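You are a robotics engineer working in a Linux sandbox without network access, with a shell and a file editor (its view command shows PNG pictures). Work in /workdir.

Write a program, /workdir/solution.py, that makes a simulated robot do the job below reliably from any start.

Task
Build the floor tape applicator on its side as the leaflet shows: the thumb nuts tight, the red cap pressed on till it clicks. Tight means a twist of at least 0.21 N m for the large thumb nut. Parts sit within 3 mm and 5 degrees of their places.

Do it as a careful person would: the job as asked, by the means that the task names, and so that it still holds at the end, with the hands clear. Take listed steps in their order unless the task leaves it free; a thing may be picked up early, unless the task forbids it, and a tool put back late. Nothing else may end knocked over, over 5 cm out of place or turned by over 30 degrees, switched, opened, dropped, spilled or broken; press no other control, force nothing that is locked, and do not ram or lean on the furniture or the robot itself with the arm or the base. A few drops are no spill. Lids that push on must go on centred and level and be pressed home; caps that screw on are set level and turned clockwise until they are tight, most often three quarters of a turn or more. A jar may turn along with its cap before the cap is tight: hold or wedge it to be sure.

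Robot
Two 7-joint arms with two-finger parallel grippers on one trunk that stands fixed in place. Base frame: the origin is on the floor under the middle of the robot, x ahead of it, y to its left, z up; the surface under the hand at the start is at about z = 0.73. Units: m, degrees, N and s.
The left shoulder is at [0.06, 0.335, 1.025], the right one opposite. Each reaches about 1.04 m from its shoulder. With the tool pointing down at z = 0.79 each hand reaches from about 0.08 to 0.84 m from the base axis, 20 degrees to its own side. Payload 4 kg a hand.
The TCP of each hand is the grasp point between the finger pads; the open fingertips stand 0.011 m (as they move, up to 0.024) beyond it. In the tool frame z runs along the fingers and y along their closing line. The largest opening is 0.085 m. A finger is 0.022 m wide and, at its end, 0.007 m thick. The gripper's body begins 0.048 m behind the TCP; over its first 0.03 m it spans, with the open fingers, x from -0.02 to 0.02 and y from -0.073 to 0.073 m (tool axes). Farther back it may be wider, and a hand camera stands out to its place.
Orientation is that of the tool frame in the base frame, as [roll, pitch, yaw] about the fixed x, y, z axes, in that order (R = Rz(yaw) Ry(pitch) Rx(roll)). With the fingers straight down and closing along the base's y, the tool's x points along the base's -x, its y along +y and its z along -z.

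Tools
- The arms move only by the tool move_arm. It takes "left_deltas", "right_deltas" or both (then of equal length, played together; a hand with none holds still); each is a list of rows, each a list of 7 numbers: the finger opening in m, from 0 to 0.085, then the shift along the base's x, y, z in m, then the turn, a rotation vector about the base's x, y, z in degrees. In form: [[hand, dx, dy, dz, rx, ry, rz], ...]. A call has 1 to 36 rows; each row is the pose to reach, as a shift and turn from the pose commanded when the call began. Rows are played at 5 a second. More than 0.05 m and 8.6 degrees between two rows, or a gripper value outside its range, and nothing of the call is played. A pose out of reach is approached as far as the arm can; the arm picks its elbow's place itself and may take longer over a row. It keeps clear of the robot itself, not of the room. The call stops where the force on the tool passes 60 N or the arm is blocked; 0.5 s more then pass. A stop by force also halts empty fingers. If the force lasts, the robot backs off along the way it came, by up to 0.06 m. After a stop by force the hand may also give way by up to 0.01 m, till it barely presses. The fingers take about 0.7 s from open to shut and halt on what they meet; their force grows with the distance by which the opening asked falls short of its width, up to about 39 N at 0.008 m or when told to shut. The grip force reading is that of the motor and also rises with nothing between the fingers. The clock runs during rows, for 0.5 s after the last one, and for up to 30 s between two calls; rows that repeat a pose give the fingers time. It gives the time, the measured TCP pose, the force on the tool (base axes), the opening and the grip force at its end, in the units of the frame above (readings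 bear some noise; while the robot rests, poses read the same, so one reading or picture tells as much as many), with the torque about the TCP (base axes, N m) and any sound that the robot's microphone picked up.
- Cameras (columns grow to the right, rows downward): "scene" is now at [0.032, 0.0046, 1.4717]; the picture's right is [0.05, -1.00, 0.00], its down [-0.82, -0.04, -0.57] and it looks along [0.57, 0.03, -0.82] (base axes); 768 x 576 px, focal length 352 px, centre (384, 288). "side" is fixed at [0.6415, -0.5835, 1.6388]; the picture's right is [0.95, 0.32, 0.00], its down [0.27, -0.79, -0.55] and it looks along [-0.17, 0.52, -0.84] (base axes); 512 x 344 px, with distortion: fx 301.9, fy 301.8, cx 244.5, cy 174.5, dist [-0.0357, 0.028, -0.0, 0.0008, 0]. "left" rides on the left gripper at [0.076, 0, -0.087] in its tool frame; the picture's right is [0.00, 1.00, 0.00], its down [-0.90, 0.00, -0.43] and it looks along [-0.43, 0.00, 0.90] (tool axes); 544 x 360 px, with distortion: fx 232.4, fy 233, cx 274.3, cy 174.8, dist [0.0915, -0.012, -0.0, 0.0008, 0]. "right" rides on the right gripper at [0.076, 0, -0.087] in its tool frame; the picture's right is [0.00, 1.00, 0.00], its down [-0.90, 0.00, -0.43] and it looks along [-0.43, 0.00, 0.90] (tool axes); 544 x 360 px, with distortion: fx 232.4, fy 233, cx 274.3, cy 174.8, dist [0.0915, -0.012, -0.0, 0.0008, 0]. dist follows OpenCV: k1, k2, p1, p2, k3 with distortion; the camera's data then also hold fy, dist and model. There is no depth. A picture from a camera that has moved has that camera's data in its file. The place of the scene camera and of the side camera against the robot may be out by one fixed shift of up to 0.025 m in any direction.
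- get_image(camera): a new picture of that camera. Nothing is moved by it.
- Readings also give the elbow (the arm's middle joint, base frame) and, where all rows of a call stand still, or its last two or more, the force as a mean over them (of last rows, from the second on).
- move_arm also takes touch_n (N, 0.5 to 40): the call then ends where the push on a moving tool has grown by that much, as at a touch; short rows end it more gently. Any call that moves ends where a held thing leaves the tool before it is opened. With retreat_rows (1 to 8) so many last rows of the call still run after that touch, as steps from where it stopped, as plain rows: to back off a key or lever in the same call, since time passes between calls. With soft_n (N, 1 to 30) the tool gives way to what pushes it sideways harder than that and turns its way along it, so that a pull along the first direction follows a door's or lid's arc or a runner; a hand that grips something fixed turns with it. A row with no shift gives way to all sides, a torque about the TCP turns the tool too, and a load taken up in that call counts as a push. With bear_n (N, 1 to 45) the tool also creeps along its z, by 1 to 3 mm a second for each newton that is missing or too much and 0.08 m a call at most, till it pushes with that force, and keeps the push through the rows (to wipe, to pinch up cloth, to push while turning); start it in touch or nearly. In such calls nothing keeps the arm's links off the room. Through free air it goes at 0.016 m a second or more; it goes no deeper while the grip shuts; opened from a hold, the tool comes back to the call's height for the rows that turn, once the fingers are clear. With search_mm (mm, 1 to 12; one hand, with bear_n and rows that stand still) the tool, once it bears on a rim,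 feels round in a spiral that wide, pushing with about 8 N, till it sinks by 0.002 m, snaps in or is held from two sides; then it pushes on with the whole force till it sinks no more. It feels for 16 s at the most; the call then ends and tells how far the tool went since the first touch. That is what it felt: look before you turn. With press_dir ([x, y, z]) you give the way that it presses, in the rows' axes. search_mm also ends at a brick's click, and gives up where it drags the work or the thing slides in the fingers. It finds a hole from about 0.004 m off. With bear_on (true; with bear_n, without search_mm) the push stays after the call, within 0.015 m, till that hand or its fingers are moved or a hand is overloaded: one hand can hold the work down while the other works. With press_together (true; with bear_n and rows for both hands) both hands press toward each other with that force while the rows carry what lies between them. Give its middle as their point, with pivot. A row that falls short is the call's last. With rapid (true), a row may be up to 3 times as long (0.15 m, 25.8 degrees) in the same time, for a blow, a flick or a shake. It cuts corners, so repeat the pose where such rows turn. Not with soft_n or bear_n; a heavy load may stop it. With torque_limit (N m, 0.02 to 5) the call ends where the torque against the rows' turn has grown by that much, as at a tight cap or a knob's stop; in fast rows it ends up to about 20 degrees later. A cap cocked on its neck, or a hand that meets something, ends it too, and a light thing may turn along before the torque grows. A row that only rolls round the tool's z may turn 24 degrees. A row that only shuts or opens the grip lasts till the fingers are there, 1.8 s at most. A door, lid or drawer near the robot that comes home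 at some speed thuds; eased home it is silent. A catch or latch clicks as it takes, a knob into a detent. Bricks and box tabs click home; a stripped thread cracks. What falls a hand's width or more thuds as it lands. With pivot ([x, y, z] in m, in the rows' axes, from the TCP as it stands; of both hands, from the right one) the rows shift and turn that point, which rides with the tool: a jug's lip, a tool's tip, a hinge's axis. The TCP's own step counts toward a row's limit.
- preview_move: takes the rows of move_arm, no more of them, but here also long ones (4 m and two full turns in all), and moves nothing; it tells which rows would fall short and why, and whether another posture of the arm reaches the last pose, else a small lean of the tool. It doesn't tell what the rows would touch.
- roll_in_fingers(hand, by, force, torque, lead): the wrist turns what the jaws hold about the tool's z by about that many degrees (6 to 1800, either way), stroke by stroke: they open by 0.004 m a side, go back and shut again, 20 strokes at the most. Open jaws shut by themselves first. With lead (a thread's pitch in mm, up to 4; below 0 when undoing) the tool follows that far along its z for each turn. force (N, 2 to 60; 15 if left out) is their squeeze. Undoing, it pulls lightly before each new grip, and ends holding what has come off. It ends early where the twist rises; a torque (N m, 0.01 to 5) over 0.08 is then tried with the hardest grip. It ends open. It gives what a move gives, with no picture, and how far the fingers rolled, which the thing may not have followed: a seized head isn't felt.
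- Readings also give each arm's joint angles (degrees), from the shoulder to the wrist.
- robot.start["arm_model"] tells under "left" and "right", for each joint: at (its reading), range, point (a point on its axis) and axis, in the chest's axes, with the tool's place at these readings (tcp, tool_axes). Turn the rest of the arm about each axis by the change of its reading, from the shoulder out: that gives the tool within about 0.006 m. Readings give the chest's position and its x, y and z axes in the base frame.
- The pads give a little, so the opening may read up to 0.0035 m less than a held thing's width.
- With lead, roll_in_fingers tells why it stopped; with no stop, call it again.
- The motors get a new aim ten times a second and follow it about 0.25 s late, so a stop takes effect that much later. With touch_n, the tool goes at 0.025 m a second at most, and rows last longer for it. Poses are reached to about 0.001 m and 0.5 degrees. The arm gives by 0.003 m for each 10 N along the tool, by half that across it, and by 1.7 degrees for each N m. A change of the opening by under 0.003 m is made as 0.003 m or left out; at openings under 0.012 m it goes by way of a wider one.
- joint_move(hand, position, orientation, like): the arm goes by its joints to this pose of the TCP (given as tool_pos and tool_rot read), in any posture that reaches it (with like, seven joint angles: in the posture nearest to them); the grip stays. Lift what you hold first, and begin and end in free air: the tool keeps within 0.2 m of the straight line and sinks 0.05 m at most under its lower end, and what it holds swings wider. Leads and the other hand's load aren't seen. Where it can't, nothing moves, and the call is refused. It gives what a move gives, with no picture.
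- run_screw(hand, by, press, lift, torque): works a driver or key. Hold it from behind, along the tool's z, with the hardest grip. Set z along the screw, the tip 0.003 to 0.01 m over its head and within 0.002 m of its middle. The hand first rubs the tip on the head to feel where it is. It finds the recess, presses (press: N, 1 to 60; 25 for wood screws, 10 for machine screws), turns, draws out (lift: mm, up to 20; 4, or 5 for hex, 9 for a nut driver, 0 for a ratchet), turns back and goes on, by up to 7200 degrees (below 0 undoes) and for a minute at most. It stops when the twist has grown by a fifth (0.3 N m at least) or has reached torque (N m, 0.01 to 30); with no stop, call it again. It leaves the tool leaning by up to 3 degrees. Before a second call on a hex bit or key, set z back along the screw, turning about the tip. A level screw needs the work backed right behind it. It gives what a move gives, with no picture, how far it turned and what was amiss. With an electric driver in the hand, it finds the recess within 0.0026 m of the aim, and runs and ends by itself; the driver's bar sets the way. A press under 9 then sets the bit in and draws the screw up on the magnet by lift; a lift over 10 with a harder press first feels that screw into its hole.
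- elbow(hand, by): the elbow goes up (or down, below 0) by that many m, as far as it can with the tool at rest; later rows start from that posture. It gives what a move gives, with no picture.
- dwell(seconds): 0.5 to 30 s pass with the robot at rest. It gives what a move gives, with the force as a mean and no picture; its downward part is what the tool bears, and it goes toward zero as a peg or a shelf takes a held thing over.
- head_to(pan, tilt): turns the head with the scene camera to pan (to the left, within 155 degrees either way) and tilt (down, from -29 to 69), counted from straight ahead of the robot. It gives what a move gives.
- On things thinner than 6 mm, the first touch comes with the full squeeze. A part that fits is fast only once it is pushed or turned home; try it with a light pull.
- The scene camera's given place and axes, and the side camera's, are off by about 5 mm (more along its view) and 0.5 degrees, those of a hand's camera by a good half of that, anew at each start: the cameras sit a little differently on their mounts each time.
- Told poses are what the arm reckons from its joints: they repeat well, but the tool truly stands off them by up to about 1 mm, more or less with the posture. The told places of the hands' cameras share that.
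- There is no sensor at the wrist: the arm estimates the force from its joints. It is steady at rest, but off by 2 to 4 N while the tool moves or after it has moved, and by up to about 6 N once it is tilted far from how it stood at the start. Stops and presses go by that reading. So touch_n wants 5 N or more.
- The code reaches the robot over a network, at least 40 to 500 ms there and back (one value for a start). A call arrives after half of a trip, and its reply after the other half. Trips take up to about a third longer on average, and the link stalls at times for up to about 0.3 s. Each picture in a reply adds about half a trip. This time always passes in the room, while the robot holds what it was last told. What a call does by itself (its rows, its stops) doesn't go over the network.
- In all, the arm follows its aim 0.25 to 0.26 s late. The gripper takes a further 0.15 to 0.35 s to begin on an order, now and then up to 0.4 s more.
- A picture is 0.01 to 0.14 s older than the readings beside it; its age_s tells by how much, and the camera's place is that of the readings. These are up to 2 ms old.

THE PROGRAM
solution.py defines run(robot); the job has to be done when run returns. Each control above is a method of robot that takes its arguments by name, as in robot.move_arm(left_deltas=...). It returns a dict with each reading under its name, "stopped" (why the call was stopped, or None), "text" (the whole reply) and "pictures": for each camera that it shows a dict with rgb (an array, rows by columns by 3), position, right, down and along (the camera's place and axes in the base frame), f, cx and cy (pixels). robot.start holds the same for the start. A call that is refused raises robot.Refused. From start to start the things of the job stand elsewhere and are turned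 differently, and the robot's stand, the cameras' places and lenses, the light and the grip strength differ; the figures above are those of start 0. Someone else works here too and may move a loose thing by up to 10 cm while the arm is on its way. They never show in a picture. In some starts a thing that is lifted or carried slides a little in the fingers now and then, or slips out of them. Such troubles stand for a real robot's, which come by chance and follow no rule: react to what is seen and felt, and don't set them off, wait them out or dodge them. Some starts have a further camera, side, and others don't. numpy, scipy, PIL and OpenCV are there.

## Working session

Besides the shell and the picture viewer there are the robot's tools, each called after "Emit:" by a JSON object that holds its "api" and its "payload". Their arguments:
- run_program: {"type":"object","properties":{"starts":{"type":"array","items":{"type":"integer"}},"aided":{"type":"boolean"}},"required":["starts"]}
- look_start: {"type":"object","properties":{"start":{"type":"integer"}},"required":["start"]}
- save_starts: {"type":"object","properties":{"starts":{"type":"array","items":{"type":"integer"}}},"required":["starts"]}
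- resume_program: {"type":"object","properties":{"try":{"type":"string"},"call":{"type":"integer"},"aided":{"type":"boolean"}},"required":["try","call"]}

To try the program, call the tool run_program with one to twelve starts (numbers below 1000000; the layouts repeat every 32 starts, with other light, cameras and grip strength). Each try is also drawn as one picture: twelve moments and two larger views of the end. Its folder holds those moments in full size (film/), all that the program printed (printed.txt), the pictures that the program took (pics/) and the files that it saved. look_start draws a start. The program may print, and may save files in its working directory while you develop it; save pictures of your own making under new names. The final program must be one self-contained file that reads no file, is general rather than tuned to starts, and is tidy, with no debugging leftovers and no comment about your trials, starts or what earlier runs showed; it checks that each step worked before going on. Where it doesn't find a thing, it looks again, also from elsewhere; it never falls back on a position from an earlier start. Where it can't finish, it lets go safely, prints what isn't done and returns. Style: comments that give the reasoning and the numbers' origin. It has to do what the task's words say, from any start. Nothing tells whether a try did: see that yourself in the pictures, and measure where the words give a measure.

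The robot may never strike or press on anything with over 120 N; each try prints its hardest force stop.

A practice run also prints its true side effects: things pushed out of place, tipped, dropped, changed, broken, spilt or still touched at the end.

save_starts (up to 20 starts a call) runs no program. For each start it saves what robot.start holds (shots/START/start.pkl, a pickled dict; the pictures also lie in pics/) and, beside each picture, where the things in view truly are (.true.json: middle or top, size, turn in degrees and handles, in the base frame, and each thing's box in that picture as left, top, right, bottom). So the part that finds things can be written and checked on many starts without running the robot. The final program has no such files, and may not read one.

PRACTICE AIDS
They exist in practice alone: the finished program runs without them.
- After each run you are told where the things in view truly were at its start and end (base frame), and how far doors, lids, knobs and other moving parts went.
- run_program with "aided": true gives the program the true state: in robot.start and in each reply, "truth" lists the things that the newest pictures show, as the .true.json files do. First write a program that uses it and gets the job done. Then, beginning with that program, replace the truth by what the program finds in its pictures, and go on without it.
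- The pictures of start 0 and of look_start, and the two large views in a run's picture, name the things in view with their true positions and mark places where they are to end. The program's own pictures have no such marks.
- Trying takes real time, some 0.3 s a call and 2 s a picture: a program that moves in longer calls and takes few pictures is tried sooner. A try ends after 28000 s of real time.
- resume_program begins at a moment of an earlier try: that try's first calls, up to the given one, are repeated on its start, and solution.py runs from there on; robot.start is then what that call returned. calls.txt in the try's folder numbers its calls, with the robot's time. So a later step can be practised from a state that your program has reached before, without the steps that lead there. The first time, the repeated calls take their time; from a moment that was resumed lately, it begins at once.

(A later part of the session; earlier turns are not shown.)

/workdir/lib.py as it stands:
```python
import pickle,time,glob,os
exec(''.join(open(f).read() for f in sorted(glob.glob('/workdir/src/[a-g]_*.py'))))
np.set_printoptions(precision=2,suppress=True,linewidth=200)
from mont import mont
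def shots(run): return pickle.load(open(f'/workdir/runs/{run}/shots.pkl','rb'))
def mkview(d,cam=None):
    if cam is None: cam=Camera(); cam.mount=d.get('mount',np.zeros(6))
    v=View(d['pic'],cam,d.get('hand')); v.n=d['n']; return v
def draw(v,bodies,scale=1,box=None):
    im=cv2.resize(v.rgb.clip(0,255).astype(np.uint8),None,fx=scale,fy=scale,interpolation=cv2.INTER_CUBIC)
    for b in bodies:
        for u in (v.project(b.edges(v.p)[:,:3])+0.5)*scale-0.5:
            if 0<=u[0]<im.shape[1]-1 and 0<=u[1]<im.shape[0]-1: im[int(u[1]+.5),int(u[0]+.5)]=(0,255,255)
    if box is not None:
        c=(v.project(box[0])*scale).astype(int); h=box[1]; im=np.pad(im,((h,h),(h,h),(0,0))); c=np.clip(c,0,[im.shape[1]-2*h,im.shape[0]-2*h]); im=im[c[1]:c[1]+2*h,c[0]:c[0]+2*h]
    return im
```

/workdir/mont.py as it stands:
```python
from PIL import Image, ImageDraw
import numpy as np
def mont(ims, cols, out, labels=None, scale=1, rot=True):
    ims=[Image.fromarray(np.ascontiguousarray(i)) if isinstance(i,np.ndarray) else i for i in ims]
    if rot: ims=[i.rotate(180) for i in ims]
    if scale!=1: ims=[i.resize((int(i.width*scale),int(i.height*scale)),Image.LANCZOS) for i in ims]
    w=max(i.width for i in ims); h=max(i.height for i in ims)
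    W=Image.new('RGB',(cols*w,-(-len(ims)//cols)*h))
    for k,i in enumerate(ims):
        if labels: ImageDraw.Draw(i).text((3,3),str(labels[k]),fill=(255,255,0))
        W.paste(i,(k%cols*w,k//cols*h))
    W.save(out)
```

Emit:
{"api": "run_program", "payload": {"starts": [8,9], "aided": true}}

```text
start 8: the program ran to its end; ended at 73 s after 50 calls; force stops 0; side effects: none; picture: runs/012_start8/film.png
truly, at the start (base frame, m): applicator wheel middle [0.753, 0.32, 0.748], turned -90.0 degrees; applicator wheel middle [0.792, 0.221, 0.748], turned -72.0 degrees; axle spacer middle [0.741, 0.013, 0.761], turned -171.0 degrees; pressure roller middle [0.541, -0.252, 0.777], turned -167.0 degrees; guide roller middle [0.519, -0.32, 0.777], turned -46.0 degrees; spool disc middle [0.678, -0.33, 0.75], turned -90.0 degrees; blue court tape roll middle [0.502, -0.441, 0.765], turned -42.0 degrees; spool hub middle [0.678, -0.455, 0.765], turned -90.0 degrees; applicator handle middle [0.673, 0.264, 0.777], turned -90.0 degrees; side frame middle [0.546, 0.245, 0.752], turned -90.0 degrees; steel washer middle [0.768, -0.095, 0.749], turned -90.0 degrees; steel washer middle [0.768, -0.15, 0.749], turned -90.0 degrees; steel washer middle [0.768, -0.205, 0.749], turned -90.0 degrees; large thumb nut middle [0.736, -0.051, 0.747], turned 168.0 degrees; large thumb nut middle [0.767, -0.318, 0.747], turned -45.0 degrees; large thumb nut middle [0.768, -0.401, 0.747], turned -90.0 degrees
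truly, at the end (base frame, m): applicator wheel middle [0.753, 0.32, 0.748], turned -90.0 degrees; applicator wheel middle [0.792, 0.221, 0.748], turned -72.0 degrees; axle spacer middle [0.741, 0.013, 0.761], turned -171.0 degrees; pressure roller middle [0.541, -0.252, 0.777], turned -167.0 degrees; guide roller middle [0.519, -0.32, 0.777], turned -46.0 degrees; spool disc middle [0.678, -0.33, 0.75], turned -90.0 degrees; blue court tape roll middle [0.502, -0.441, 0.765], turned -42.0 degrees; spool hub middle [0.678, -0.455, 0.765], turned -90.0 degrees; applicator handle middle [0.673, 0.264, 0.777], turned -90.0 degrees; side frame middle [0.546, 0.245, 0.752], turned -90.0 degrees; steel washer middle [0.768, -0.095, 0.749], turned -90.0 degrees; steel washer middle [0.768, -0.15, 0.749], turned -90.0 degrees; steel washer middle [0.768, -0.205, 0.749], turned -90.0 degrees; large thumb nut middle [0.736, -0.051, 0.747], turned 168.0 degrees; large thumb nut middle [0.767, -0.318, 0.747], turned -45.0 degrees; large thumb nut middle [0.768, -0.401, 0.747], turned -90.0 degrees
left [538.3  -0.7 741. ] -89.68 [ 0.2  1.4 -3.9 -0.2  0.2 -0.3] 0.93 27.0
right [539.1   0.5 740. ] -90.25 [ -2.1   0.2 -11.1  -0.2   0.2   0.4] 0.92 57.5

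start 9: the program ran to its end; ended at 71 s after 50 calls; force stops 0; side effects: none; picture: runs/012_start9/film.png
truly, at the start (base frame, m): applicator wheel middle [0.603, 0.37, 0.748], turned -90.0 degrees; applicator wheel middle [0.642, 0.275, 0.748], turned -92.0 degrees; axle spacer middle [0.642, 0.162, 0.761], turned 21.0 degrees; pressure roller middle [0.434, -0.195, 0.777], turned -179.0 degrees; guide roller middle [0.363, -0.292, 0.777], turned 139.0 degrees; spool disc middle [0.528, -0.28, 0.75], turned -90.0 degrees; blue court tape roll middle [0.352, -0.467, 0.765], turned 116.0 degrees; spool hub middle [0.528, -0.405, 0.765], turned -90.0 degrees; applicator handle middle [0.523, 0.314, 0.777], turned -90.0 degrees; side frame middle [0.396, 0.295, 0.752], turned -90.0 degrees; steel washer middle [0.618, -0.045, 0.749], turned -90.0 degrees; steel washer middle [0.618, -0.1, 0.749], turned -90.0 degrees; steel washer middle [0.618, -0.155, 0.749], turned -90.0 degrees; large thumb nut middle [0.571, -0.125, 0.747], turned 134.0 degrees; large thumb nut middle [0.618, -0.288, 0.747], turned -90.0 degrees; large thumb nut middle [0.604, -0.429, 0.747], turned 100.0 degrees
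truly, at the end (base frame, m): applicator wheel middle [0.603, 0.37, 0.748], turned -90.0 degrees; applicator wheel middle [0.642, 0.275, 0.748], turned -92.0 degrees; axle spacer middle [0.642, 0.162, 0.761], turned 21.0 degrees; pressure roller middle [0.434, -0.195, 0.777], turned -179.0 degrees; guide roller middle [0.363, -0.292, 0.777], turned 139.0 degrees; spool disc middle [0.528, -0.28, 0.75], turned -90.0 degrees; blue court tape roll middle [0.352, -0.467, 0.765], turned 116.0 degrees; spool hub middle [0.528, -0.405, 0.765], turned -90.0 degrees; applicator handle middle [0.523, 0.314, 0.777], turned -90.0 degrees; side frame middle [0.396, 0.295, 0.752], turned -90.0 degrees; steel washer middle [0.618, -0.045, 0.749], turned -90.0 degrees; steel washer middle [0.618, -0.1, 0.749], turned -90.0 degrees; steel washer middle [0.618, -0.155, 0.749], turned -90.0 degrees; large thumb nut middle [0.571, -0.125, 0.747], turned 134.0 degrees; large thumb nut middle [0.618, -0.288, 0.747], turned -90.0 degrees; large thumb nut middle [0.604, -0.429, 0.747], turned 100.0 degrees
left [387.9  49.  738.8] -89.65 [-2.4  0.2  5.2 -0.1  0.1 -0.1] 0.91 27.4
right [388.1  48.5 738.7] -90.02 [ 0.8 -1.4  3.4  0.1  0.2  0.2] 0.93 56.7
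```

```bash
cd /workdir && ls && wc -l src/*.py dev.py lib.py && cat src/a_head.py src/b_shapes.py
```

```text
ba0.py
core1.py
dev.py
exp1.py
exp2.py
exp3.py
exp4.py
k0.py
lg.sh
lib.py
lib0.py
log.txt
meas.py
mont.py
pics
runs
shots
solution.py
src
start0
t1.py
t10.py
t11.py
t2.py
t3.py
t4.py
t5.py
t6.py
tr.py
v
vis0.py
   68 src/a_head.py
  162 src/b_shapes.py
  187 src/c_arm.py
  183 src/d_view.py
   37 src/e_tmp.py
   32 dev.py
   16 lib.py
  685 total
"""Builds the floor tape applicator as its leaflet shows.

The hand cameras are calibrated on the base frame and survey the table. Each part is then found by fitting its shape to
the pictures, gripped where the fingers have room, measured again in the fingers above its stud, felt onto the stud and
checked in a last picture. Lengths are in metres (tables in millimetres), angles in degrees, forces in newtons.
"""
from collections import namedtuple

import cv2
import numpy as np
from scipy import ndimage
from scipy.optimize import least_squares
from scipy.spatial.transform import Rotation

MM = 0.001
EYE = np.eye(3)
UP = EYE[2]
DOWN = np.diag([-1.0, 1.0, -1.0])  # tool axes with the fingers down and the camera toward the robot: yaw 0


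class Trouble(Exception):
    """Something went otherwise than planned; the step is begun again from a fresh look."""


def turn(vector):
    return Rotation.from_rotvec(vector, degrees=True).as_matrix()


def turn_vector(matrix):
    return Rotation.from_matrix(matrix).as_rotvec(degrees=True)


def spin(angle):
    return turn(angle * UP)


def length(v):
    return np.linalg.norm(v, axis=-1)


def unit(v):
    return v / np.maximum(length(v), 1e-12)[..., None]


def heading(v):
    return np.degrees(np.arctan2(v[1], v[0]))


def angle_between(a, b):
    return np.degrees(np.arctan2(length(np.cross(a, b)), a @ b))


def swing(a, b):
    """The rotation vector of the shortest turn from direction a to direction b."""
    return unit(np.cross(a, b)) * angle_between(a, b)


def ramp(value, low, high):
    return np.clip((value - low) / (high - low), 0, 1)


def at_height(p, z):
    return np.array([p[0], p[1], z])


def grid(*axes):
    return np.stack(np.meshgrid(*axes, indexing="ij"), -1)


# ----------------------------------------------------------------------------------------------------------------------
# Shapes
# ----------------------------------------------------------------------------------------------------------------------

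# A prism from z0 to z1 over all that lies within r of the line a-b: a cylinder if a = b, else a bar with round ends.
Solid = namedtuple("Solid", "colour r z0 z1 a b axes")


def solid(colour, r, z0, z1, a=(0, 0), b=None, axes=EYE):
    return Solid(colour, r * MM, z0 * MM, z1 * MM, np.array(a) * MM, np.array(a if b is None else b) * MM, axes)


def nearest_on(p, a, b):
    """The point of the line piece a-b that is nearest to p."""
    d = b - a
    return a + np.clip(((p - a) * d).sum(-1) / ((d * d).sum(-1) + 1e-12), 0, 1)[..., None] * d


def inside(solids, points):
    found = np.zeros(points.shape[:-1], bool)
    for s in solids:
        q = points @ s.axes
        found |= (length(q[..., :2] - nearest_on(q[..., :2], s.a, s.b)) < s.r) & (q[..., 2] > s.z0) & (q[..., 2] < s.z1)
    return found


def outline(s, r, step):
    """Points round a solid's centre line at the distance r, with their outward normals."""
    count = int(np.clip(2 * np.pi * r / step, 12 if r > 0.003 else 6, 48))
    angles = np.arange(count) * 2 * np.pi / count
    normals = np.column_stack([np.cos(angles), np.sin(angles)])
    points = np.where((normals @ (s.b - s.a) > 0)[:, None], s.b, s.a) + r * normals
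    along = np.linspace(s.a, s.b, int(length(s.b - s.a) / step) + 2)[1:-1]
    across = np.tile(unit(s.b - s.a)[::-1] * [1, -1], (len(along), 1))
    points = np.vstack([points, along + r * across, along - r * across])
    return np.pad(points, ((0, 0), (0, 1))), np.pad(np.vstack([normals, across, -across]), ((0, 0), (0, 1)))


class Shape:
    """A union of solids. A solid that lies within an earlier one marks a bore or a ring of another colour on its ends.

    skin: points on the surface with normals and colours. rims: points on the solids' end edges, with the normals of
    the wall and of the end face that meet there and the wall's height.
    """

    def __init__(self, name, *solids, step=4.0):
        self.name, self.solids = name, solids
        step *= MM
        hair = 0.2 * MM
        skin, rims = [], []
        for i, s in enumerate(solids):
            others = solids[:i] + solids[i + 1:]
            points, normals = outline(s, s.r, step)
            layers = int((s.z1 - s.z0) / step) + 1
            patches = [(points + (s.z0 + (k + 0.5) * (s.z1 - s.z0) / layers) * UP, normals) for k in range(layers)]
            for z, side in ((s.z0, -UP), (s.z1, UP)):
                for r in np.arange(s.r - min(step, s.r) / 2, 0, -step * 0.8):
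                    ring = outline(s, r, step)[0] + z * UP
                    patches.append((ring, np.tile(side, (len(ring), 1))))
                rim, wall, face = (points + z * UP) @ s.axes.T, normals @ s.axes.T, s.axes @ side
                beside = rim + hair * (wall - face)
                seen = ~inside(others, rim + hair * (face - wall)) & ~inside([o for o in others if o.colour == s.colour], beside)
                rims.append(np.column_stack([rim, wall, np.tile(face, (len(rim), 1)),
                                             ~inside(others, beside) * (s.z1 - s.z0), np.full(len(rim), i)])[seen])
            for points, normals in patches:
                points, normals = points @ s.axes.T, normals @ s.axes.T
                seen = ~inside(others, points + hair * normals) & ~inside(solids[i + 1:], points - hair * normals)
                skin.append(np.column_stack([points, normals, np.full(len(points), i)])[seen])
        self.skin, self.rims = np.vstack(skin), np.vstack(rims)
        low, high = self.rims[:, :3].min(0), self.rims[:, :3].max(0)
        self.middle, self.reach, self.height = (low + high) / 2, length(high - low) / 2, high[2]


class Body:
    """A shape at a place: p is the origin of its solids and R its axes."""

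    def __init__(self, shape, p, R=EYE):
        self.shape, self.p, self.R = shape, np.array(p, float), R
        self.axis = R[:, 2]
        self.middle = self.p + R @ shape.middle

    def point(self, local):
        return self.p + np.asarray(local) @ self.R.T

    def moved(self, shift, rotation=EYE, about=None):
        about = self.middle if about is None else about
        return Body(self.shape, about + shift + rotation @ (self.p - about), rotation @ self.R)

    def surface(self):
        return self.point(np.vstack([self.shape.skin[:, :3], self.shape.rims[:, :3]]))

    def hides(self, points, eye, margin=-0.4 * MM):
        """Which points this body covers from the eye. It is taken a little thinner so as not to hide its own skin."""
        hidden = np.zeros(len(points), bool)
        near = length(nearest_on(self.middle, points, eye) - self.middle) < self.shape.reach + abs(margin)
        for s in self.shape.solids if near.any() else ():
            axes = self.R @ s.axes
            start, way = (points[near] - self.p) @ axes, (eye - points[near]) @ axes
            t = (np.array([s.z0 - margin, s.z1 + margin]) - start[:, 2:]) / (way[:, 2:] + 1e-12)
            t0, t1 = np.clip(t.min(1), 0, 1), np.clip(t.max(1), 0, 1)
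            q0, q1 = start[:, :2] + t0[:, None] * way[:, :2], start[:, :2] + t1[:, None] * way[:, :2]
            q = nearest_on(nearest_on((q0 + q1) / 2, s.a, s.b), q0, q1)
            hidden[near] |= (t1 > t0) & (length(q - nearest_on(q, s.a, s.b)) < s.r + margin)
        return hidden

    def edges(self, eye):
        """The edges that face the eye: points, directions, outward normals, the seen width of the wall beside a crease
        (infinite where the edge has none beside it) and the solid's number."""
        rims = self.shape.rims
        points, wall, face = self.point(rims[:, :3]), rims[:, 3:6] @ self.R.T, rims[:, 6:9] @ self.R.T
        sight = unit(eye - points)
        wall_seen, face_seen = (sight * wall).sum(1), (sight * face).sum(1)
        crease = (wall_seen > 0) & (face_seen > 0) & (rims[:, 9] > 0)
        outward = np.where((face_seen > 0)[:, None], wall, wall + face)
        rows = [np.column_stack([points, np.cross(wall, face), outward, np.where(crease, rims[:, 9] * wall_seen, np.inf),
                                 rims[:, 10]])[(face_seen > 0) | ((wall_seen > 0) & (rims[:, 9] > 0))]]
        for i, s in enumerate(self.shape.solids):
            axes = self.R @ s.axes
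            heights = np.linspace(s.z0, s.z1, int((s.z1 - s.z0) / 0.004) + 2)[1:-1]
            for end in (s.a, s.b)[:1 + any(s.a != s.b)]:
                to_eye = ((eye - self.p) @ axes)[:2] - end
                spread = np.degrees(np.arccos(min(s.r / (length(to_eye) + 1e-9), 1)))
                for normal in (spin(heading(to_eye) + side * spread)[:, 0] for side in (-1, 1) if spread > 0):
                    line = self.p + (np.append(end, 0) + s.r * normal + heights[:, None] * UP) @ axes.T
                    rows.append(np.column_stack([line, np.tile([*axes[:, 2], *axes @ normal, np.inf, i], (len(line), 1))]))
        rows = np.vstack(rows)
        return rows[~self.hides(rows[:, :3], eye)]


# The kit's sizes, measured in calibrated close-ups. Each part's origin is on its bore's axis at its underside.
# Studs: place on the base frame and top above the mat. A takes the wheels, G the guide roller, P the pressure roller,
# S the spool, H and the short pin L the handle. Both frames are bars of radius 14 mm from stud to stud.
STUDS = {"A": (0, 0, 112), "G": (105, -2.3, 97), "P": (180, -4, 112), "S": (95, 95, 106), "H": (-10, 100, 112),
         "L": (-32.6, 122.6, 31)}
BORE = 4.5


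def bars(thickness, *pairs):
    return [solid("orange", 14.2, 0, thickness, STUDS[a][:2], STUDS[b][:2]) for a, b in pairs]


BASE = Shape("base frame", *bars(12, "AP", "PS", "SH", "HA", "HL"), step=5)
FRAME = Shape("side frame", *bars(8, "AP", "PS", "SH", "HA"), step=5)
STUD_SHAPES = {k: Shape("stud " + k, solid(None, 4, 12, top, (u, v))) for k, (u, v, top) in STUDS.items()}
DISC = Shape("spool disc", solid("dark", 45, 0, 4), solid("dark", 10.5, 4, 20), solid(None, BORE, 0, 20), step=5)
GUIDE = Shape("guide roller", solid("white", 11, 0, 74), solid(None, BORE, 0, 74))
WHEEL = Shape("wheel", solid("dark", 29, 0, 16), solid("white", 21, 0, 16), solid(None, BORE, 0, 16))
TAPE = Shape("tape roll", solid("blue", 56, 0, 50), solid(None, 40.5, 0, 50), step=6)
SPACER = Shape("spacer", solid("steel", 9, 0, 42), solid(None, BORE, 0, 42), step=3)
HUB = Shape("spool hub", solid("yellow", 37, 0, 30), solid("yellow", 45, 30, 34), solid("yellow", 11.3, 34, 49),
            solid(None, BORE, 0, 49), step=5)
PRESSURE = Shape("pressure roller", solid("green", 25, 11, 63), solid("steel", 12, 0, 74), solid(None, BORE, 0, 74))
WASHER = Shape("washer", solid("steel", 11, 0, 2), solid(None, BORE, 0, 2), step=2.5)
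NUT = Shape("thumb nut", solid("dark", 15, 0, 14), solid(None, 5.8, 0, 14), step=3)
CAP = Shape("red cap", solid("red", 10, 0, 17), solid(None, 4, 0, 12), step=3)
# The handle's x runs from its hole for H through its hole for L and on along the grip, which is 37 mm above the foot.
ALONG_X = np.array([[0.0, 0, 1], [1, 0, 0], [0, 1, 0]])
HANDLE = Shape("handle", solid("dark", 14, 0, 74, (0, 0), (32, 0)), solid("dark", 11, 44, 54, (0, 37), axes=ALONG_X),
               solid("dark", 16.3, 54, 157, (0, 37), axes=ALONG_X), solid(None, BORE, 0, 74),
               solid(None, BORE, 0, 74, (32, 0)))
```

```bash
cd /workdir && cat src/c_arm.py
```

```text
# ----------------------------------------------------------------------------------------------------------------------
# The arms
# ----------------------------------------------------------------------------------------------------------------------

FULL_OPEN = 0.085
UPPER_ARM, FOREARM, HAND = 0.4208, 0.3143, 0.3095  # shoulder to elbow to wrist to TCP, from the robot's arm model


def fingertip(opening):
    """How far the fingertips stand beyond the TCP: the fingers swing on 57 mm links, from 11 mm open to 24 mm shut."""
    return np.sqrt(0.05715 ** 2 - (opening / 2 - 0.0055) ** 2) - 0.0326


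def gripper_boxes(opening):
    """The hand as boxes (lowest and highest corner) in tool axes, with y mirrored onto its positive side."""
    g, t = opening / 2 / MM, fingertip(opening) / MM
    return MM * np.array([
        [[-11, g, t - 37], [11, g + 7, t]],                    # pad
        [[-11, g, t - 42], [11, g + 13, t - 6]],               # finger
        [[-19.5, g, t - 52], [19.5, g + 30, t - 40]],          # knuckle
        [[-19.5, g * 0.6, t - 66], [19.5, min(g + 40, 73), t - 52]],
        [[-20, 0, -100], [20, 73, -48]],                       # palm and links
        [[-40, 0, -350], [40, 42, -95]],                       # body and wrist
        [[40, 0, -118], [100, 20, -82]],                       # camera
        [[38, 0, -175], [78, 46, -118]]])                      # its housing


def clearance(points, p, R, opening):
    """The least distance between the hand and the points; below zero where one lies inside it."""
    q = (points - p) @ R
    q[:, 1] = abs(q[:, 1])
    boxes = gripper_boxes(opening)
    out = np.maximum(boxes[:, :1] - q, q - boxes[:, 1:])
    return (length(np.maximum(out, 0)) + np.minimum(out.max(-1), 0)).min(initial=1.0)


def yaw_and_lean(R):
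    lean = swing(UP, -R[:, 2])
    return heading((turn(-lean) @ R @ DOWN)[:, 0]), lean


def tool_axes(yaw, pitch=0.0):
    """Fingers down at this yaw, then pitched about their closing line; a positive pitch lowers the camera."""
    return spin(yaw) @ DOWN @ turn([0, -pitch, 0])


class Arm:
    """One arm. p, R and opening are what it was last told; yaw counts on through whole turns like the last joint."""

    def __init__(self, robot, name):
        self.robot, self.name, self.side = robot, name, 1 if name == "left" else -1
        self.shoulder = np.array([0.06, 0.33 * self.side, 1.025])
        self.camera = Camera()
        self.reply, self.opening, self.yaw = robot.start, FULL_OPEN, 0.0
        self.assume(*self.measured())
        self.parked = False

    def read(self, key):
        return np.array(self.reply[f"{self.name}_{key}"])

    def measured(self):
        return self.read("tool_pos"), Rotation.from_euler("xyz", self.read("tool_rot"), degrees=True).as_matrix()

    def assume(self, p, R):
        self.p, self.R = p, R
        self.yaw += (yaw_and_lean(R)[0] - self.yaw + 180) % 360 - 180

    def joints(self, p, R):
        """The joint angles for a pose with the elbow on top, and the distance from shoulder to wrist."""
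        wrist = p - HAND * R[:, 2] - self.shoulder
        d = length(wrist)
        elbow = np.arccos(np.clip((d * d - UPPER_ARM ** 2 - FOREARM ** 2) / (2 * UPPER_ARM * FOREARM), -1, 1))
        lift = np.arccos(wrist[2] / d) - np.arctan2(FOREARM * np.sin(elbow), UPPER_ARM + FOREARM * np.cos(elbow))
        lift, elbow = np.degrees([lift, elbow])
        rest = (spin(heading(wrist)) @ turn([0, lift + elbow, 0])).T @ R @ np.diag([-1.0, -1.0, 1.0])
        q5, q6, q7 = heading(rest[:, 2]), angle_between(rest[:, 2], UP), heading(rest[2] * [-1, 1, 1])
        return np.array([-self.side * heading(wrist), lift, 0, elbow, self.side * q5, q6, self.side * q7]), d

    def strain(self, p, R):
        """0 for an easy pose, 1 at the edge of what the arm does well: the stretched arm spans 0.735 m, the elbow
        stops at 145 degrees, the wrist at 117 and the last joint at 175."""
        q, d = self.joints(p, R)
        return max(0.0, (d - 0.67) / 0.05, (q[3] - 125) / 12, (q[5] - 95) / 15, (25 - q[5]) / 15,
                   (abs(q[4]) - 80) / 30, (abs(q[6]) - 115) / 35)

    def within_reach(self, p, R):
        """The pose, drawn toward the shoulder as far as the arm's length asks."""
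        while self.joints(p, R)[1] > 0.70:
            p = p + 0.005 * unit(at_height(self.shoulder - p, 0))
        return p, R

    def middle_yaw(self, p):
        """The yaw at which the last joint is in the middle of its range: the camera faces away from the shoulder."""
        return heading(p - self.shoulder) + 180

    def call(self, tool, **arguments):
        try:
            self.reply = getattr(self.robot, tool)(**arguments)
        except self.robot.Refused as refusal:
            raise Trouble(f"{tool} was refused: {refusal}") from None
        return self.reply["stopped"]

    def send(self, poses, **guards):
        """Plays (p, R) rows. Returns whether a touch or twist that the guards ask for ended them."""
        rows = [[float(x) for x in (self.opening, *(p - self.p), *turn_vector(R @ self.R.T))] for p, R in poses]
        stopped = self.call("move_arm", **{self.name + "_deltas": rows}, **guards)
        self.parked = False
        p, R = self.measured()
        # Readings scatter by 0.3 mm and 0.15 degrees, so the told pose is kept as long as they agree with it.
        off, askew = length(p - poses[-1][0]), length(turn_vector(R @ poses[-1][1].T))
        for pose in poses if not stopped else ():
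            self.assume(*pose)
        if stopped or off > 0.0013 or askew > 0.9 or "bear_n" in guards:
            self.assume(p, R)
        if stopped:
            self.yaw = self.unwound(p, R)
        if stopped and (not guards or "left the tool" in stopped):
            raise Trouble(f"the {self.name} arm was stopped: {stopped}")
        if not stopped and not guards and (off > 0.006 or askew > 3):
            raise Trouble(f"the {self.name} arm fell short by {off / MM:.0f} mm and {askew:.0f} degrees")
        return bool(stopped)

    def unwound(self, p, R):
        """The yaw of a pose, counted within the last joint's range."""
        middle = self.middle_yaw(p)
        return middle + (yaw_and_lean(R)[0] - middle + 180) % 360 - 180

    def way(self, p, R, step=0.045):
        """Rows along the straight way to a pose, with a gentle start and end."""
        yaw, lean, lean0 = self.unwound(p, R), yaw_and_lean(R)[1], yaw_and_lean(self.R)[1]
        rows = max(length(p - self.p) / step, (abs(yaw - self.yaw) + length(lean - lean0)) / 8.3)
        count = int(np.ceil(rows)) + (2 if rows > 1 and step > 0.005 else 0)
        k = np.arange(max(count, 1))
        share = np.cumsum(np.minimum(np.minimum(k + 1, len(k) - k) / 3, 1) if step > 0.005 else np.ones(len(k)))
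        return [(self.p + s * (p - self.p), turn(lean0 + s * (lean - lean0)) @ tool_axes(self.yaw + s * (yaw - self.yaw)))
                for s in share / share[-1]]

    def go(self, p, R=None, opening=None, step=0.045, **guards):
        """Goes straight to a pose. Returns whether a guard ended the move."""
        self.opening = self.opening if opening is None else opening
        turning = R is not None and length(turn_vector(R @ self.R.T)) > 20
        rows = self.way(np.array(p, float), self.R if R is None else R, step)
        # The elbow sinks sideways as the hand turns, and a wall may stand beside it: long turns go in pieces.
        for piece in np.array_split(np.arange(len(rows)), -(-len(rows) // (15 if turning else 36))):
            if self.send([rows[i] for i in piece], **guards):
                return True
            if turning:
                self.raise_elbow()
        return False

    def raise_elbow(self):
        swivel = self.read("joint angles")[2]
        if abs(swivel) > 45 or (swivel < -28 and self.side * self.read("elbow")[1] > 0.40):
            self.call("elbow", hand=self.name, by=0.3)
            self.assume(*self.measured())

    def grip(self, opening):
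        """Opens or shuts the fingers and returns their gap."""
        self.opening = opening
        self.send([(self.p, self.R)] * 2)
        return float(self.read("finger_gap"))

    def look(self):
        picture = self.robot.get_image(camera=self.name)["pictures"][self.name]
        return View(picture, self.camera, (self.p, self.R, float(self.read("finger_gap"))))

    def rest_pose(self):
        """Drawn back in front of its own shoulder, clear of the other arm's work and of the head camera's view."""
        return np.array([0.30, 0.38 * self.side, 1.0]), tool_axes(90 * self.side)

    def unfold(self):
        """Goes to rest by the joints, into the posture with the elbow on top, whichever posture the arm is in."""
        p, R = self.rest_pose()
        for goal in (p, p + [0.1, -0.08 * self.side, 0.05], at_height(self.p, 1.05)):
            try:
                self.call("joint_move", hand=self.name, position=goal.tolist(), like=self.joints(goal, R)[0].tolist(),
                          orientation=Rotation.from_matrix(R).as_euler("xyz", degrees=True).tolist())
            except Trouble:
                continue
            self.assume(*self.measured())
            self.yaw = self.unwound(self.p, self.R)
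            if abs(self.read("joint angles") - self.joints(self.p, self.R)[0]).max() < 30:
                break
        self.go(p, R)
        self.parked = True
```

```bash
cd /workdir && cat src/d_view.py src/e_tmp.py dev.py lib.py
```

```text
# ----------------------------------------------------------------------------------------------------------------------
# Pictures
# ----------------------------------------------------------------------------------------------------------------------

class Camera:
    """What is learnt about a camera: its mount's error (shift and turn in its own axes) and the mat's colour in it."""

    def __init__(self):
        self.mount, self.mat = np.zeros(6), None


class View:
    def __init__(self, picture, camera, hand=None):
        self.rgb, self.camera = np.asarray(picture["rgb"], np.float32), camera
        self.told_p = np.array(picture["position"], float)
        self.told_R = Rotation.from_matrix(np.column_stack([picture[k] for k in ("right", "down", "along")])).as_matrix()
        self.focal = np.array([picture["f"], picture.get("fy", picture["f"])])
        self.centre = np.array([picture["cx"], picture["cy"]], float)
        self.dist = np.array(picture.get("dist", np.zeros(5)), float)
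        self.remount()
        # Where the picture shows the room, and not its own border or the hand that carries the camera.
        self.free = np.zeros(self.rgb.shape[:2], np.uint8)
        self.free[3:-3, 3:-3] = 1
        if hand:
            p, R, gap = hand
            for low, high in gripper_boxes(gap)[:5]:
                corners = grid(*np.linspace(low - MM, high + MM, 4).T).reshape(-1, 3)
                for mirror in ([1, 1, 1], [1, -1, 1]):
                    self.blank(self.free, p + (corners * mirror) @ R.T)

    def remount(self):
        self.p = self.told_p + self.told_R @ self.camera.mount[:3]
        self.R = self.told_R @ Rotation.from_rotvec(self.camera.mount[3:]).as_matrix()

    def project(self, points):
        q = (points - self.p) @ self.R
        x, y = np.moveaxis(q[..., :2] / np.maximum(q[..., 2:], 1e-3), -1, 0)
        k1, k2, p1, p2, k3 = self.dist
        r2 = np.minimum(x * x + y * y, 3.0)  # beyond the picture's corners the polynomial would fold back
        k = 1 + r2 * (k1 + r2 * (k2 + r2 * k3))
        x, y = np.clip(x, -9, 9), np.clip(y, -9, 9)
        return self.centre + self.focal * np.stack([x * k + 2 * p1 * x * y + p2 * (r2 + 2 * x * x),
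                                                    y * k + 2 * p2 * x * y + p1 * (r2 + 2 * y * y)], -1)

    def blank(self, image, points):
        """Clears the image within the convex outline of the points."""
        cv2.fillConvexPoly(image, cv2.convexHull(np.round(self.project(points)).astype(np.int32)), 0)

    def pixel_size(self, point):
        return max((point - self.p) @ self.R[:, 2], 0.02) / self.focal[0]

    def orange(self):
        """1 on the frames, whose red is 2.5 times their green; on wood and yellow plastic it is under 1.4 times."""
        return ramp(np.log((self.rgb[..., 0] + 4) / (self.rgb[..., 1] + 4)), 0.35, 0.55).astype(np.float32)


def sample(image, uv, how=cv2.INTER_LINEAR):
    """The image's values at an array of pixel places; 0 outside it."""
    flat = uv.reshape(-1, 2).astype(np.float32)
    padded = np.vstack([flat, np.zeros((-len(flat) % 512 + 512, 2), np.float32)]).reshape(-1, 512, 2)
    return cv2.remap(image, padded, None, how).reshape(-1, *image.shape[2:])[:len(flat)].reshape(
        uv.shape[:-1] + image.shape[2:])


def match_edges(view, body, reach, others=()):
    """Looks for the strongest edge within so many pixels across each edge of the body that the view should show.

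    Returns the body's points (in its own axes), the pixels found for them, the edges' normals in the picture, and the
    number of points that were looked for.
    """
    rows = body.edges(view.p)
    rows = rows[rows[:, 9] > (reach + 1.5) * view.pixel_size(body.middle)]  # a crease too near the outline would take it
    plate = body.shape in (BASE, FRAME)
    if plate:
        # A plate's upper outline is sharp, while shadow blurs its foot.
        rows = rows[np.isinf(rows[:, 9]) & ((rows[:, :3] - body.middle) @ body.axis > 0.49 * body.shape.height)]
    for other in others:
        rows = rows[~other.hides(rows[:, :3], view.p, 1.5 * MM)]
    uv = view.project(rows[:, :3])
    normal = unit(view.project(rows[:, :3] + 1e-4 * rows[:, 3:6]) - uv)[:, ::-1] * [1, -1]
    normal *= np.sign(((view.project(rows[:, :3] + 1e-4 * rows[:, 6:9]) - uv) * normal).sum(1))[:, None]
    shown = sample(view.free, uv[:, None] + np.array([-1.5, 1.5])[:, None] * normal[:, None], cv2.INTER_NEAREST).all(1)
    rows, uv, normal = rows[shown], uv[shown], normal[shown]
    if not len(rows):
        return rows[:, :3], uv, normal, 0
    steps = np.arange(-reach - 2.5, reach + 2.6, 0.25)
    profile = sample(view.rgb, uv[:, None] + steps[:, None] * normal[:, None], cv2.INTER_CUBIC)
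    slope = 4 * ndimage.gaussian_filter1d(profile, 2.5, axis=1, order=1)  # grey levels per pixel
    strength = slope @ [-1, 0.5, 0.5] / 2.5 if plate else length(slope)  # outward from a plate the red falls
    best = 10 + strength[:, 10:-10].argmax(1)
    before, peak, after = (strength[np.arange(len(best)), best + i] for i in (-1, 0, 1))
    found = (peak > 4) & (peak >= before) & (peak >= after)  # the grain makes slopes of 1 to 3
    offset = steps[best] + 0.125 * (before - after) / np.minimum(before - 2 * peak + after, -1e-6)
    return (((rows[:, :3] - body.p) @ body.R)[found], (uv + offset[:, None] * normal)[found], normal[found], len(rows))


def misfit(views, matches, body):
    return np.concatenate([((view.project(body.point(local)) - uv) * normal).sum(1)
                           for view, (local, uv, normal, _) in zip(views, matches)])


def fit(views, body, slack, reaches=(4, 2.5, 1.5), others=(), axes=EYE):
    """Moves a body until its edges lie on those in the views.

    slack: how far it may be expected to shift along (mm) and turn about (degrees) the given axes; 0 holds it fixed.
    Returns the body and the share of its edge points that lie within 0.7 px of an edge in the picture.
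    """
    slack = np.array(slack, float)
    loose = slack > 0

    def place(x):
        change = np.zeros(6)
        change[loose] = x
        return body.moved(axes @ change[:3] * MM, turn(axes @ change[3:]))

    x, errors, wanted = np.zeros(loose.sum()), np.zeros(0), 0
    for reach in reaches:
        now = place(x)
        matches = [match_edges(view, now, reach, others) for view in views]
        wanted = sum(m[3] for m in matches)
        for _ in range(3):
            # Gauss-Newton steps with Cauchy weights, so that stray edges count little.
            errors = misfit(views, matches, place(x))
            slopes = np.column_stack([(misfit(views, matches, place(x + d)) - errors) / 0.05
                                      for d in 0.05 * np.eye(len(x))])
            weights = 1 / (1 + (errors / (0.3 * reach)) ** 2)
            prior = 1 / slack[loose] ** 2
            x = x - np.linalg.solve(slopes.T @ (weights[:, None] * slopes) + np.diag(prior),
                                    slopes.T @ (weights * errors) + prior * x)
    return place(x), (abs(errors) < 0.7).sum() / max(wanted, 20)


def overhead(views, images, cells):
    """The mean of the views' images at a grid of points, and how many views see each point."""
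    total, count = 0.0, 0.0
    for view, image in zip(views, images):
        uv = view.project(cells)
        seen = sample(view.free, uv, cv2.INTER_NEAREST).astype(np.float32)
        total, count = total + seen * sample(image, uv), count + seen
    return total / np.maximum(count, 1), count


CELL = 0.002


def table_cells(low, high, z):
    return grid(np.arange(low[0], high[0], CELL), np.arange(low[1], high[1], CELL), [z])[:, :, 0]


def match_section(image, cells, shape, z, yaws):
    """Slides and turns a shape's section at its height z over an overhead image. Returns the best body and its score:
    the image's mean inside the section less its mean in a band round it."""
    half = np.arange(-int(shape.reach / CELL) - 5, int(shape.reach / CELL) + 6) * CELL
    best = (None, -1.0)
    for yaw in yaws:
        local = grid(half, half, [0.0])[:, :, 0] @ spin(yaw) + at_height(shape.middle, z)
        section = inside(shape.solids, local)
        band = ndimage.binary_dilation(section, iterations=4) & ~section
        score = cv2.filter2D(image, -1, section / section.sum() - band / band.sum(), borderType=cv2.BORDER_CONSTANT)
        peak = np.unravel_index(score.argmax(), score.shape)
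        if score[peak] > best[1]:
            best = Body(shape, cells[peak] - spin(yaw) @ at_height(shape.middle, z), spin(yaw)), float(score[peak])
    return best


def calibrate(camera, views, base):
    """Fits the camera's mount and the base frame's place together to the frame's outline in all the views."""
    def place(x):
        camera.mount = np.append(x[4:7] * MM, np.radians(x[7:]))
        for view in views:
            view.remount()
        return base.moved(x[:3] * MM, spin(x[3]))

    x = np.zeros(10)
    for reach in (12, 8, 5, 3, 2, 2):
        now = place(x)
        matches = [match_edges(view, now, reach) for view in views]
        result = least_squares(lambda x: np.append(misfit(views, matches, place(x)), x / 50), x, loss="soft_l1",
                               f_scale=0.4)
        x = result.x
    return place(x), (abs(result.fun) < 0.7).sum() / max(sum(m[3] for m in matches), 100)


def find_base(view, low, high, z):
    """The base frame: of the two orange frames, the one with a lug at L."""
    cells = table_cells(low, high, z + BASE.height)
    image = overhead([view], [view.orange()], cells)[0]
    for _ in range(2):
        frame, score = match_section(image, cells, FRAME, 0.004, range(0, 360, 4))
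        base = Body(BASE, at_height(frame.p, z), frame.R)
        lug = length(cells - base.point(np.append(STUDS["L"][:2], 12) * MM)) < 0.008
        if score > 0.4 and lug.any() and image[lug].mean() > 0.4:
            return base
        image[inside(FRAME.solids, (cells - at_height(frame.p, z + 0.008)) @ frame.R)] = 0
    return None


def run(robot):
    left, right = Arm(robot, "left"), Arm(robot, "right")
    left.unfold(); right.unfold()
    robot.head_to(pan=0, tilt=55)
    scene = View(robot.get_image(camera="scene")["pictures"]["scene"], Camera())
    base = find_base(scene, (0.2, -0.6), (0.85, 0.6), 0.74)
    for arm in (left, right):
        s = arm.side; views = []
        c = at_height(base.middle, 0.74)
        arm.go(*arm.within_reach(c + [0, -0.03 * s, 0.22], tool_axes(90 * s))); views.append(arm.look())
        cells = table_cells(c - 0.19, c + 0.19, 0.752)
        base = match_section(overhead(views, [views[0].orange()], cells)[0], cells, BASE, 0.0119, heading(base.R[:, 0]) + np.arange(-6, 7, 2))[0]
        c = at_height(base.middle, 0.74)
        for yaw, pitch, z in ((90, 22, 0.18), (90, -20, 0.18), (180, 0, 0.165), (270, 0, 0.165)):
            arm.go(*arm.within_reach(c + [0, 0, z], tool_axes(yaw * s, pitch))); views.append(arm.look())
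        base, q = calibrate(arm.camera, views, base)
        print(arm.name, (base.p / MM).round(1), round(heading(base.R[:, 0]), 2), (arm.camera.mount * [1e3, 1e3, 1e3, 57.3, 57.3, 57.3]).round(2), round(q, 2), arm.read('time') if 0 else arm.reply['time'])
        y0 = base.p[1] - 0.085
        far = 0.335 if s > 0 else 0.36
        for yaw, v, u in ((270, 0.15, 0.17), (270, 0.15, far), (180, 0.1, far), (90, 0.04, far), (90, 0.04, 0.18)):
            arm.go(*arm.within_reach(np.array([base.p[0] + v, y0 + s * u, 0.95]), tool_axes(yaw * s))); arm.look()
        arm.go(*arm.rest_pose())

# ---- dev hooks ----
import pickle, time as _t
np.set_printoptions(precision=1, suppress=True, linewidth=200)
_LOG = open('log.txt', 'w'); _SHOTS = []; _N = [0]
def dlog(*a): print(*a, file=_LOG, flush=True)
class _Robot:
    def __init__(s, r): s.r = r; s.start = r.start; s.Refused = r.Refused
    def __getattr__(s, name):
        def f(**k):
            r = getattr(s.r, name)(**k); _N[0] += 1
            if name == 'get_image':
                s.pic = r
                if k['camera'] == 'scene': _SHOTS.append(dict(n=_N[0], cam='scene', pic=r['pictures']['scene'], truth=r.get('truth')))
                return r
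            h = k.get('hand') or ('left' if 'left_deltas' in k else 'right')
            g = {a: b for a, b in k.items() if not a.endswith('deltas') and a not in ('hand', 'like', 'orientation', 'position')}
            extra = [l for l in r['text'].split('\n') if not l.startswith(('left', 'right', 'time', 'chest', 'head', 'stopped', 'hardest', 'stops so'))]
            dlog(f"[{_N[0]}] t{r['time']} {h[0]} {name[:4]}", np.array(r[h + '_tool_pos']) * 1e3, np.round(r[h + '_tool_rot']).astype(int), 'F', np.array(r[h + '_wrist_force']), 'Tz', r[h + '_wrist_torque'][2], 'g', round(r[h + '_finger_gap'] * 1e3, 1), r[h + '_grip_force'], 'J', np.round(r[h + '_joint angles']).astype(int)[[2, 6]], 'Ey', round(r[h + '_elbow'][1], 2), g or '', (r['stopped'] or '')[:70], extra or '')
            return r
        return f
_look = Arm.look
def _dlook(self):
    v = _look(self); r = self.robot.pic
    _SHOTS.append(dict(n=_N[0], cam=self.name, pic=r['pictures'][self.name], truth=r.get('truth'), hand=(self.p, self.R, float(self.read('finger_gap'))), mount=self.camera.mount.copy()))
    v.n = _N[0]; dlog(f'[{_N[0]}] look {self.name}')
    return v
Arm.look = _dlook
_run = run
def run(robot):
    try: _run(_Robot(robot))
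    finally: pickle.dump(_SHOTS, open('shots.pkl', 'wb'))
import pickle,time,glob,os
exec(''.join(open(f).read() for f in sorted(glob.glob('/workdir/src/[a-g]_*.py'))))
np.set_printoptions(precision=2,suppress=True,linewidth=200)
from mont import mont
def shots(run): return pickle.load(open(f'/workdir/runs/{run}/shots.pkl','rb'))
def mkview(d,cam=None):
    if cam is None: cam=Camera(); cam.mount=d.get('mount',np.zeros(6))
    v=View(d['pic'],cam,d.get('hand')); v.n=d['n']; return v
def draw(v,bodies,scale=1,box=None):
    im=cv2.resize(v.rgb.clip(0,255).astype(np.uint8),None,fx=scale,fy=scale,interpolation=cv2.INTER_CUBIC)
    for b in bodies:
        for u in (v.project(b.edges(v.p)[:,:3])+0.5)*scale-0.5:
            if 0<=u[0]<im.shape[1]-1 and 0<=u[1]<im.shape[0]-1: im[int(u[1]+.5),int(u[0]+.5)]=(0,255,255)
    if box is not None:
        c=(v.project(box[0])*scale).astype(int); h=box[1]; im=np.pad(im,((h,h),(h,h),(0,0))); c=np.clip(c,0,[im.shape[1]-2*h,im.shape[0]-2*h]); im=im[c[1]:c[1]+2*h,c[0]:c[0]+2*h]
    return im
```

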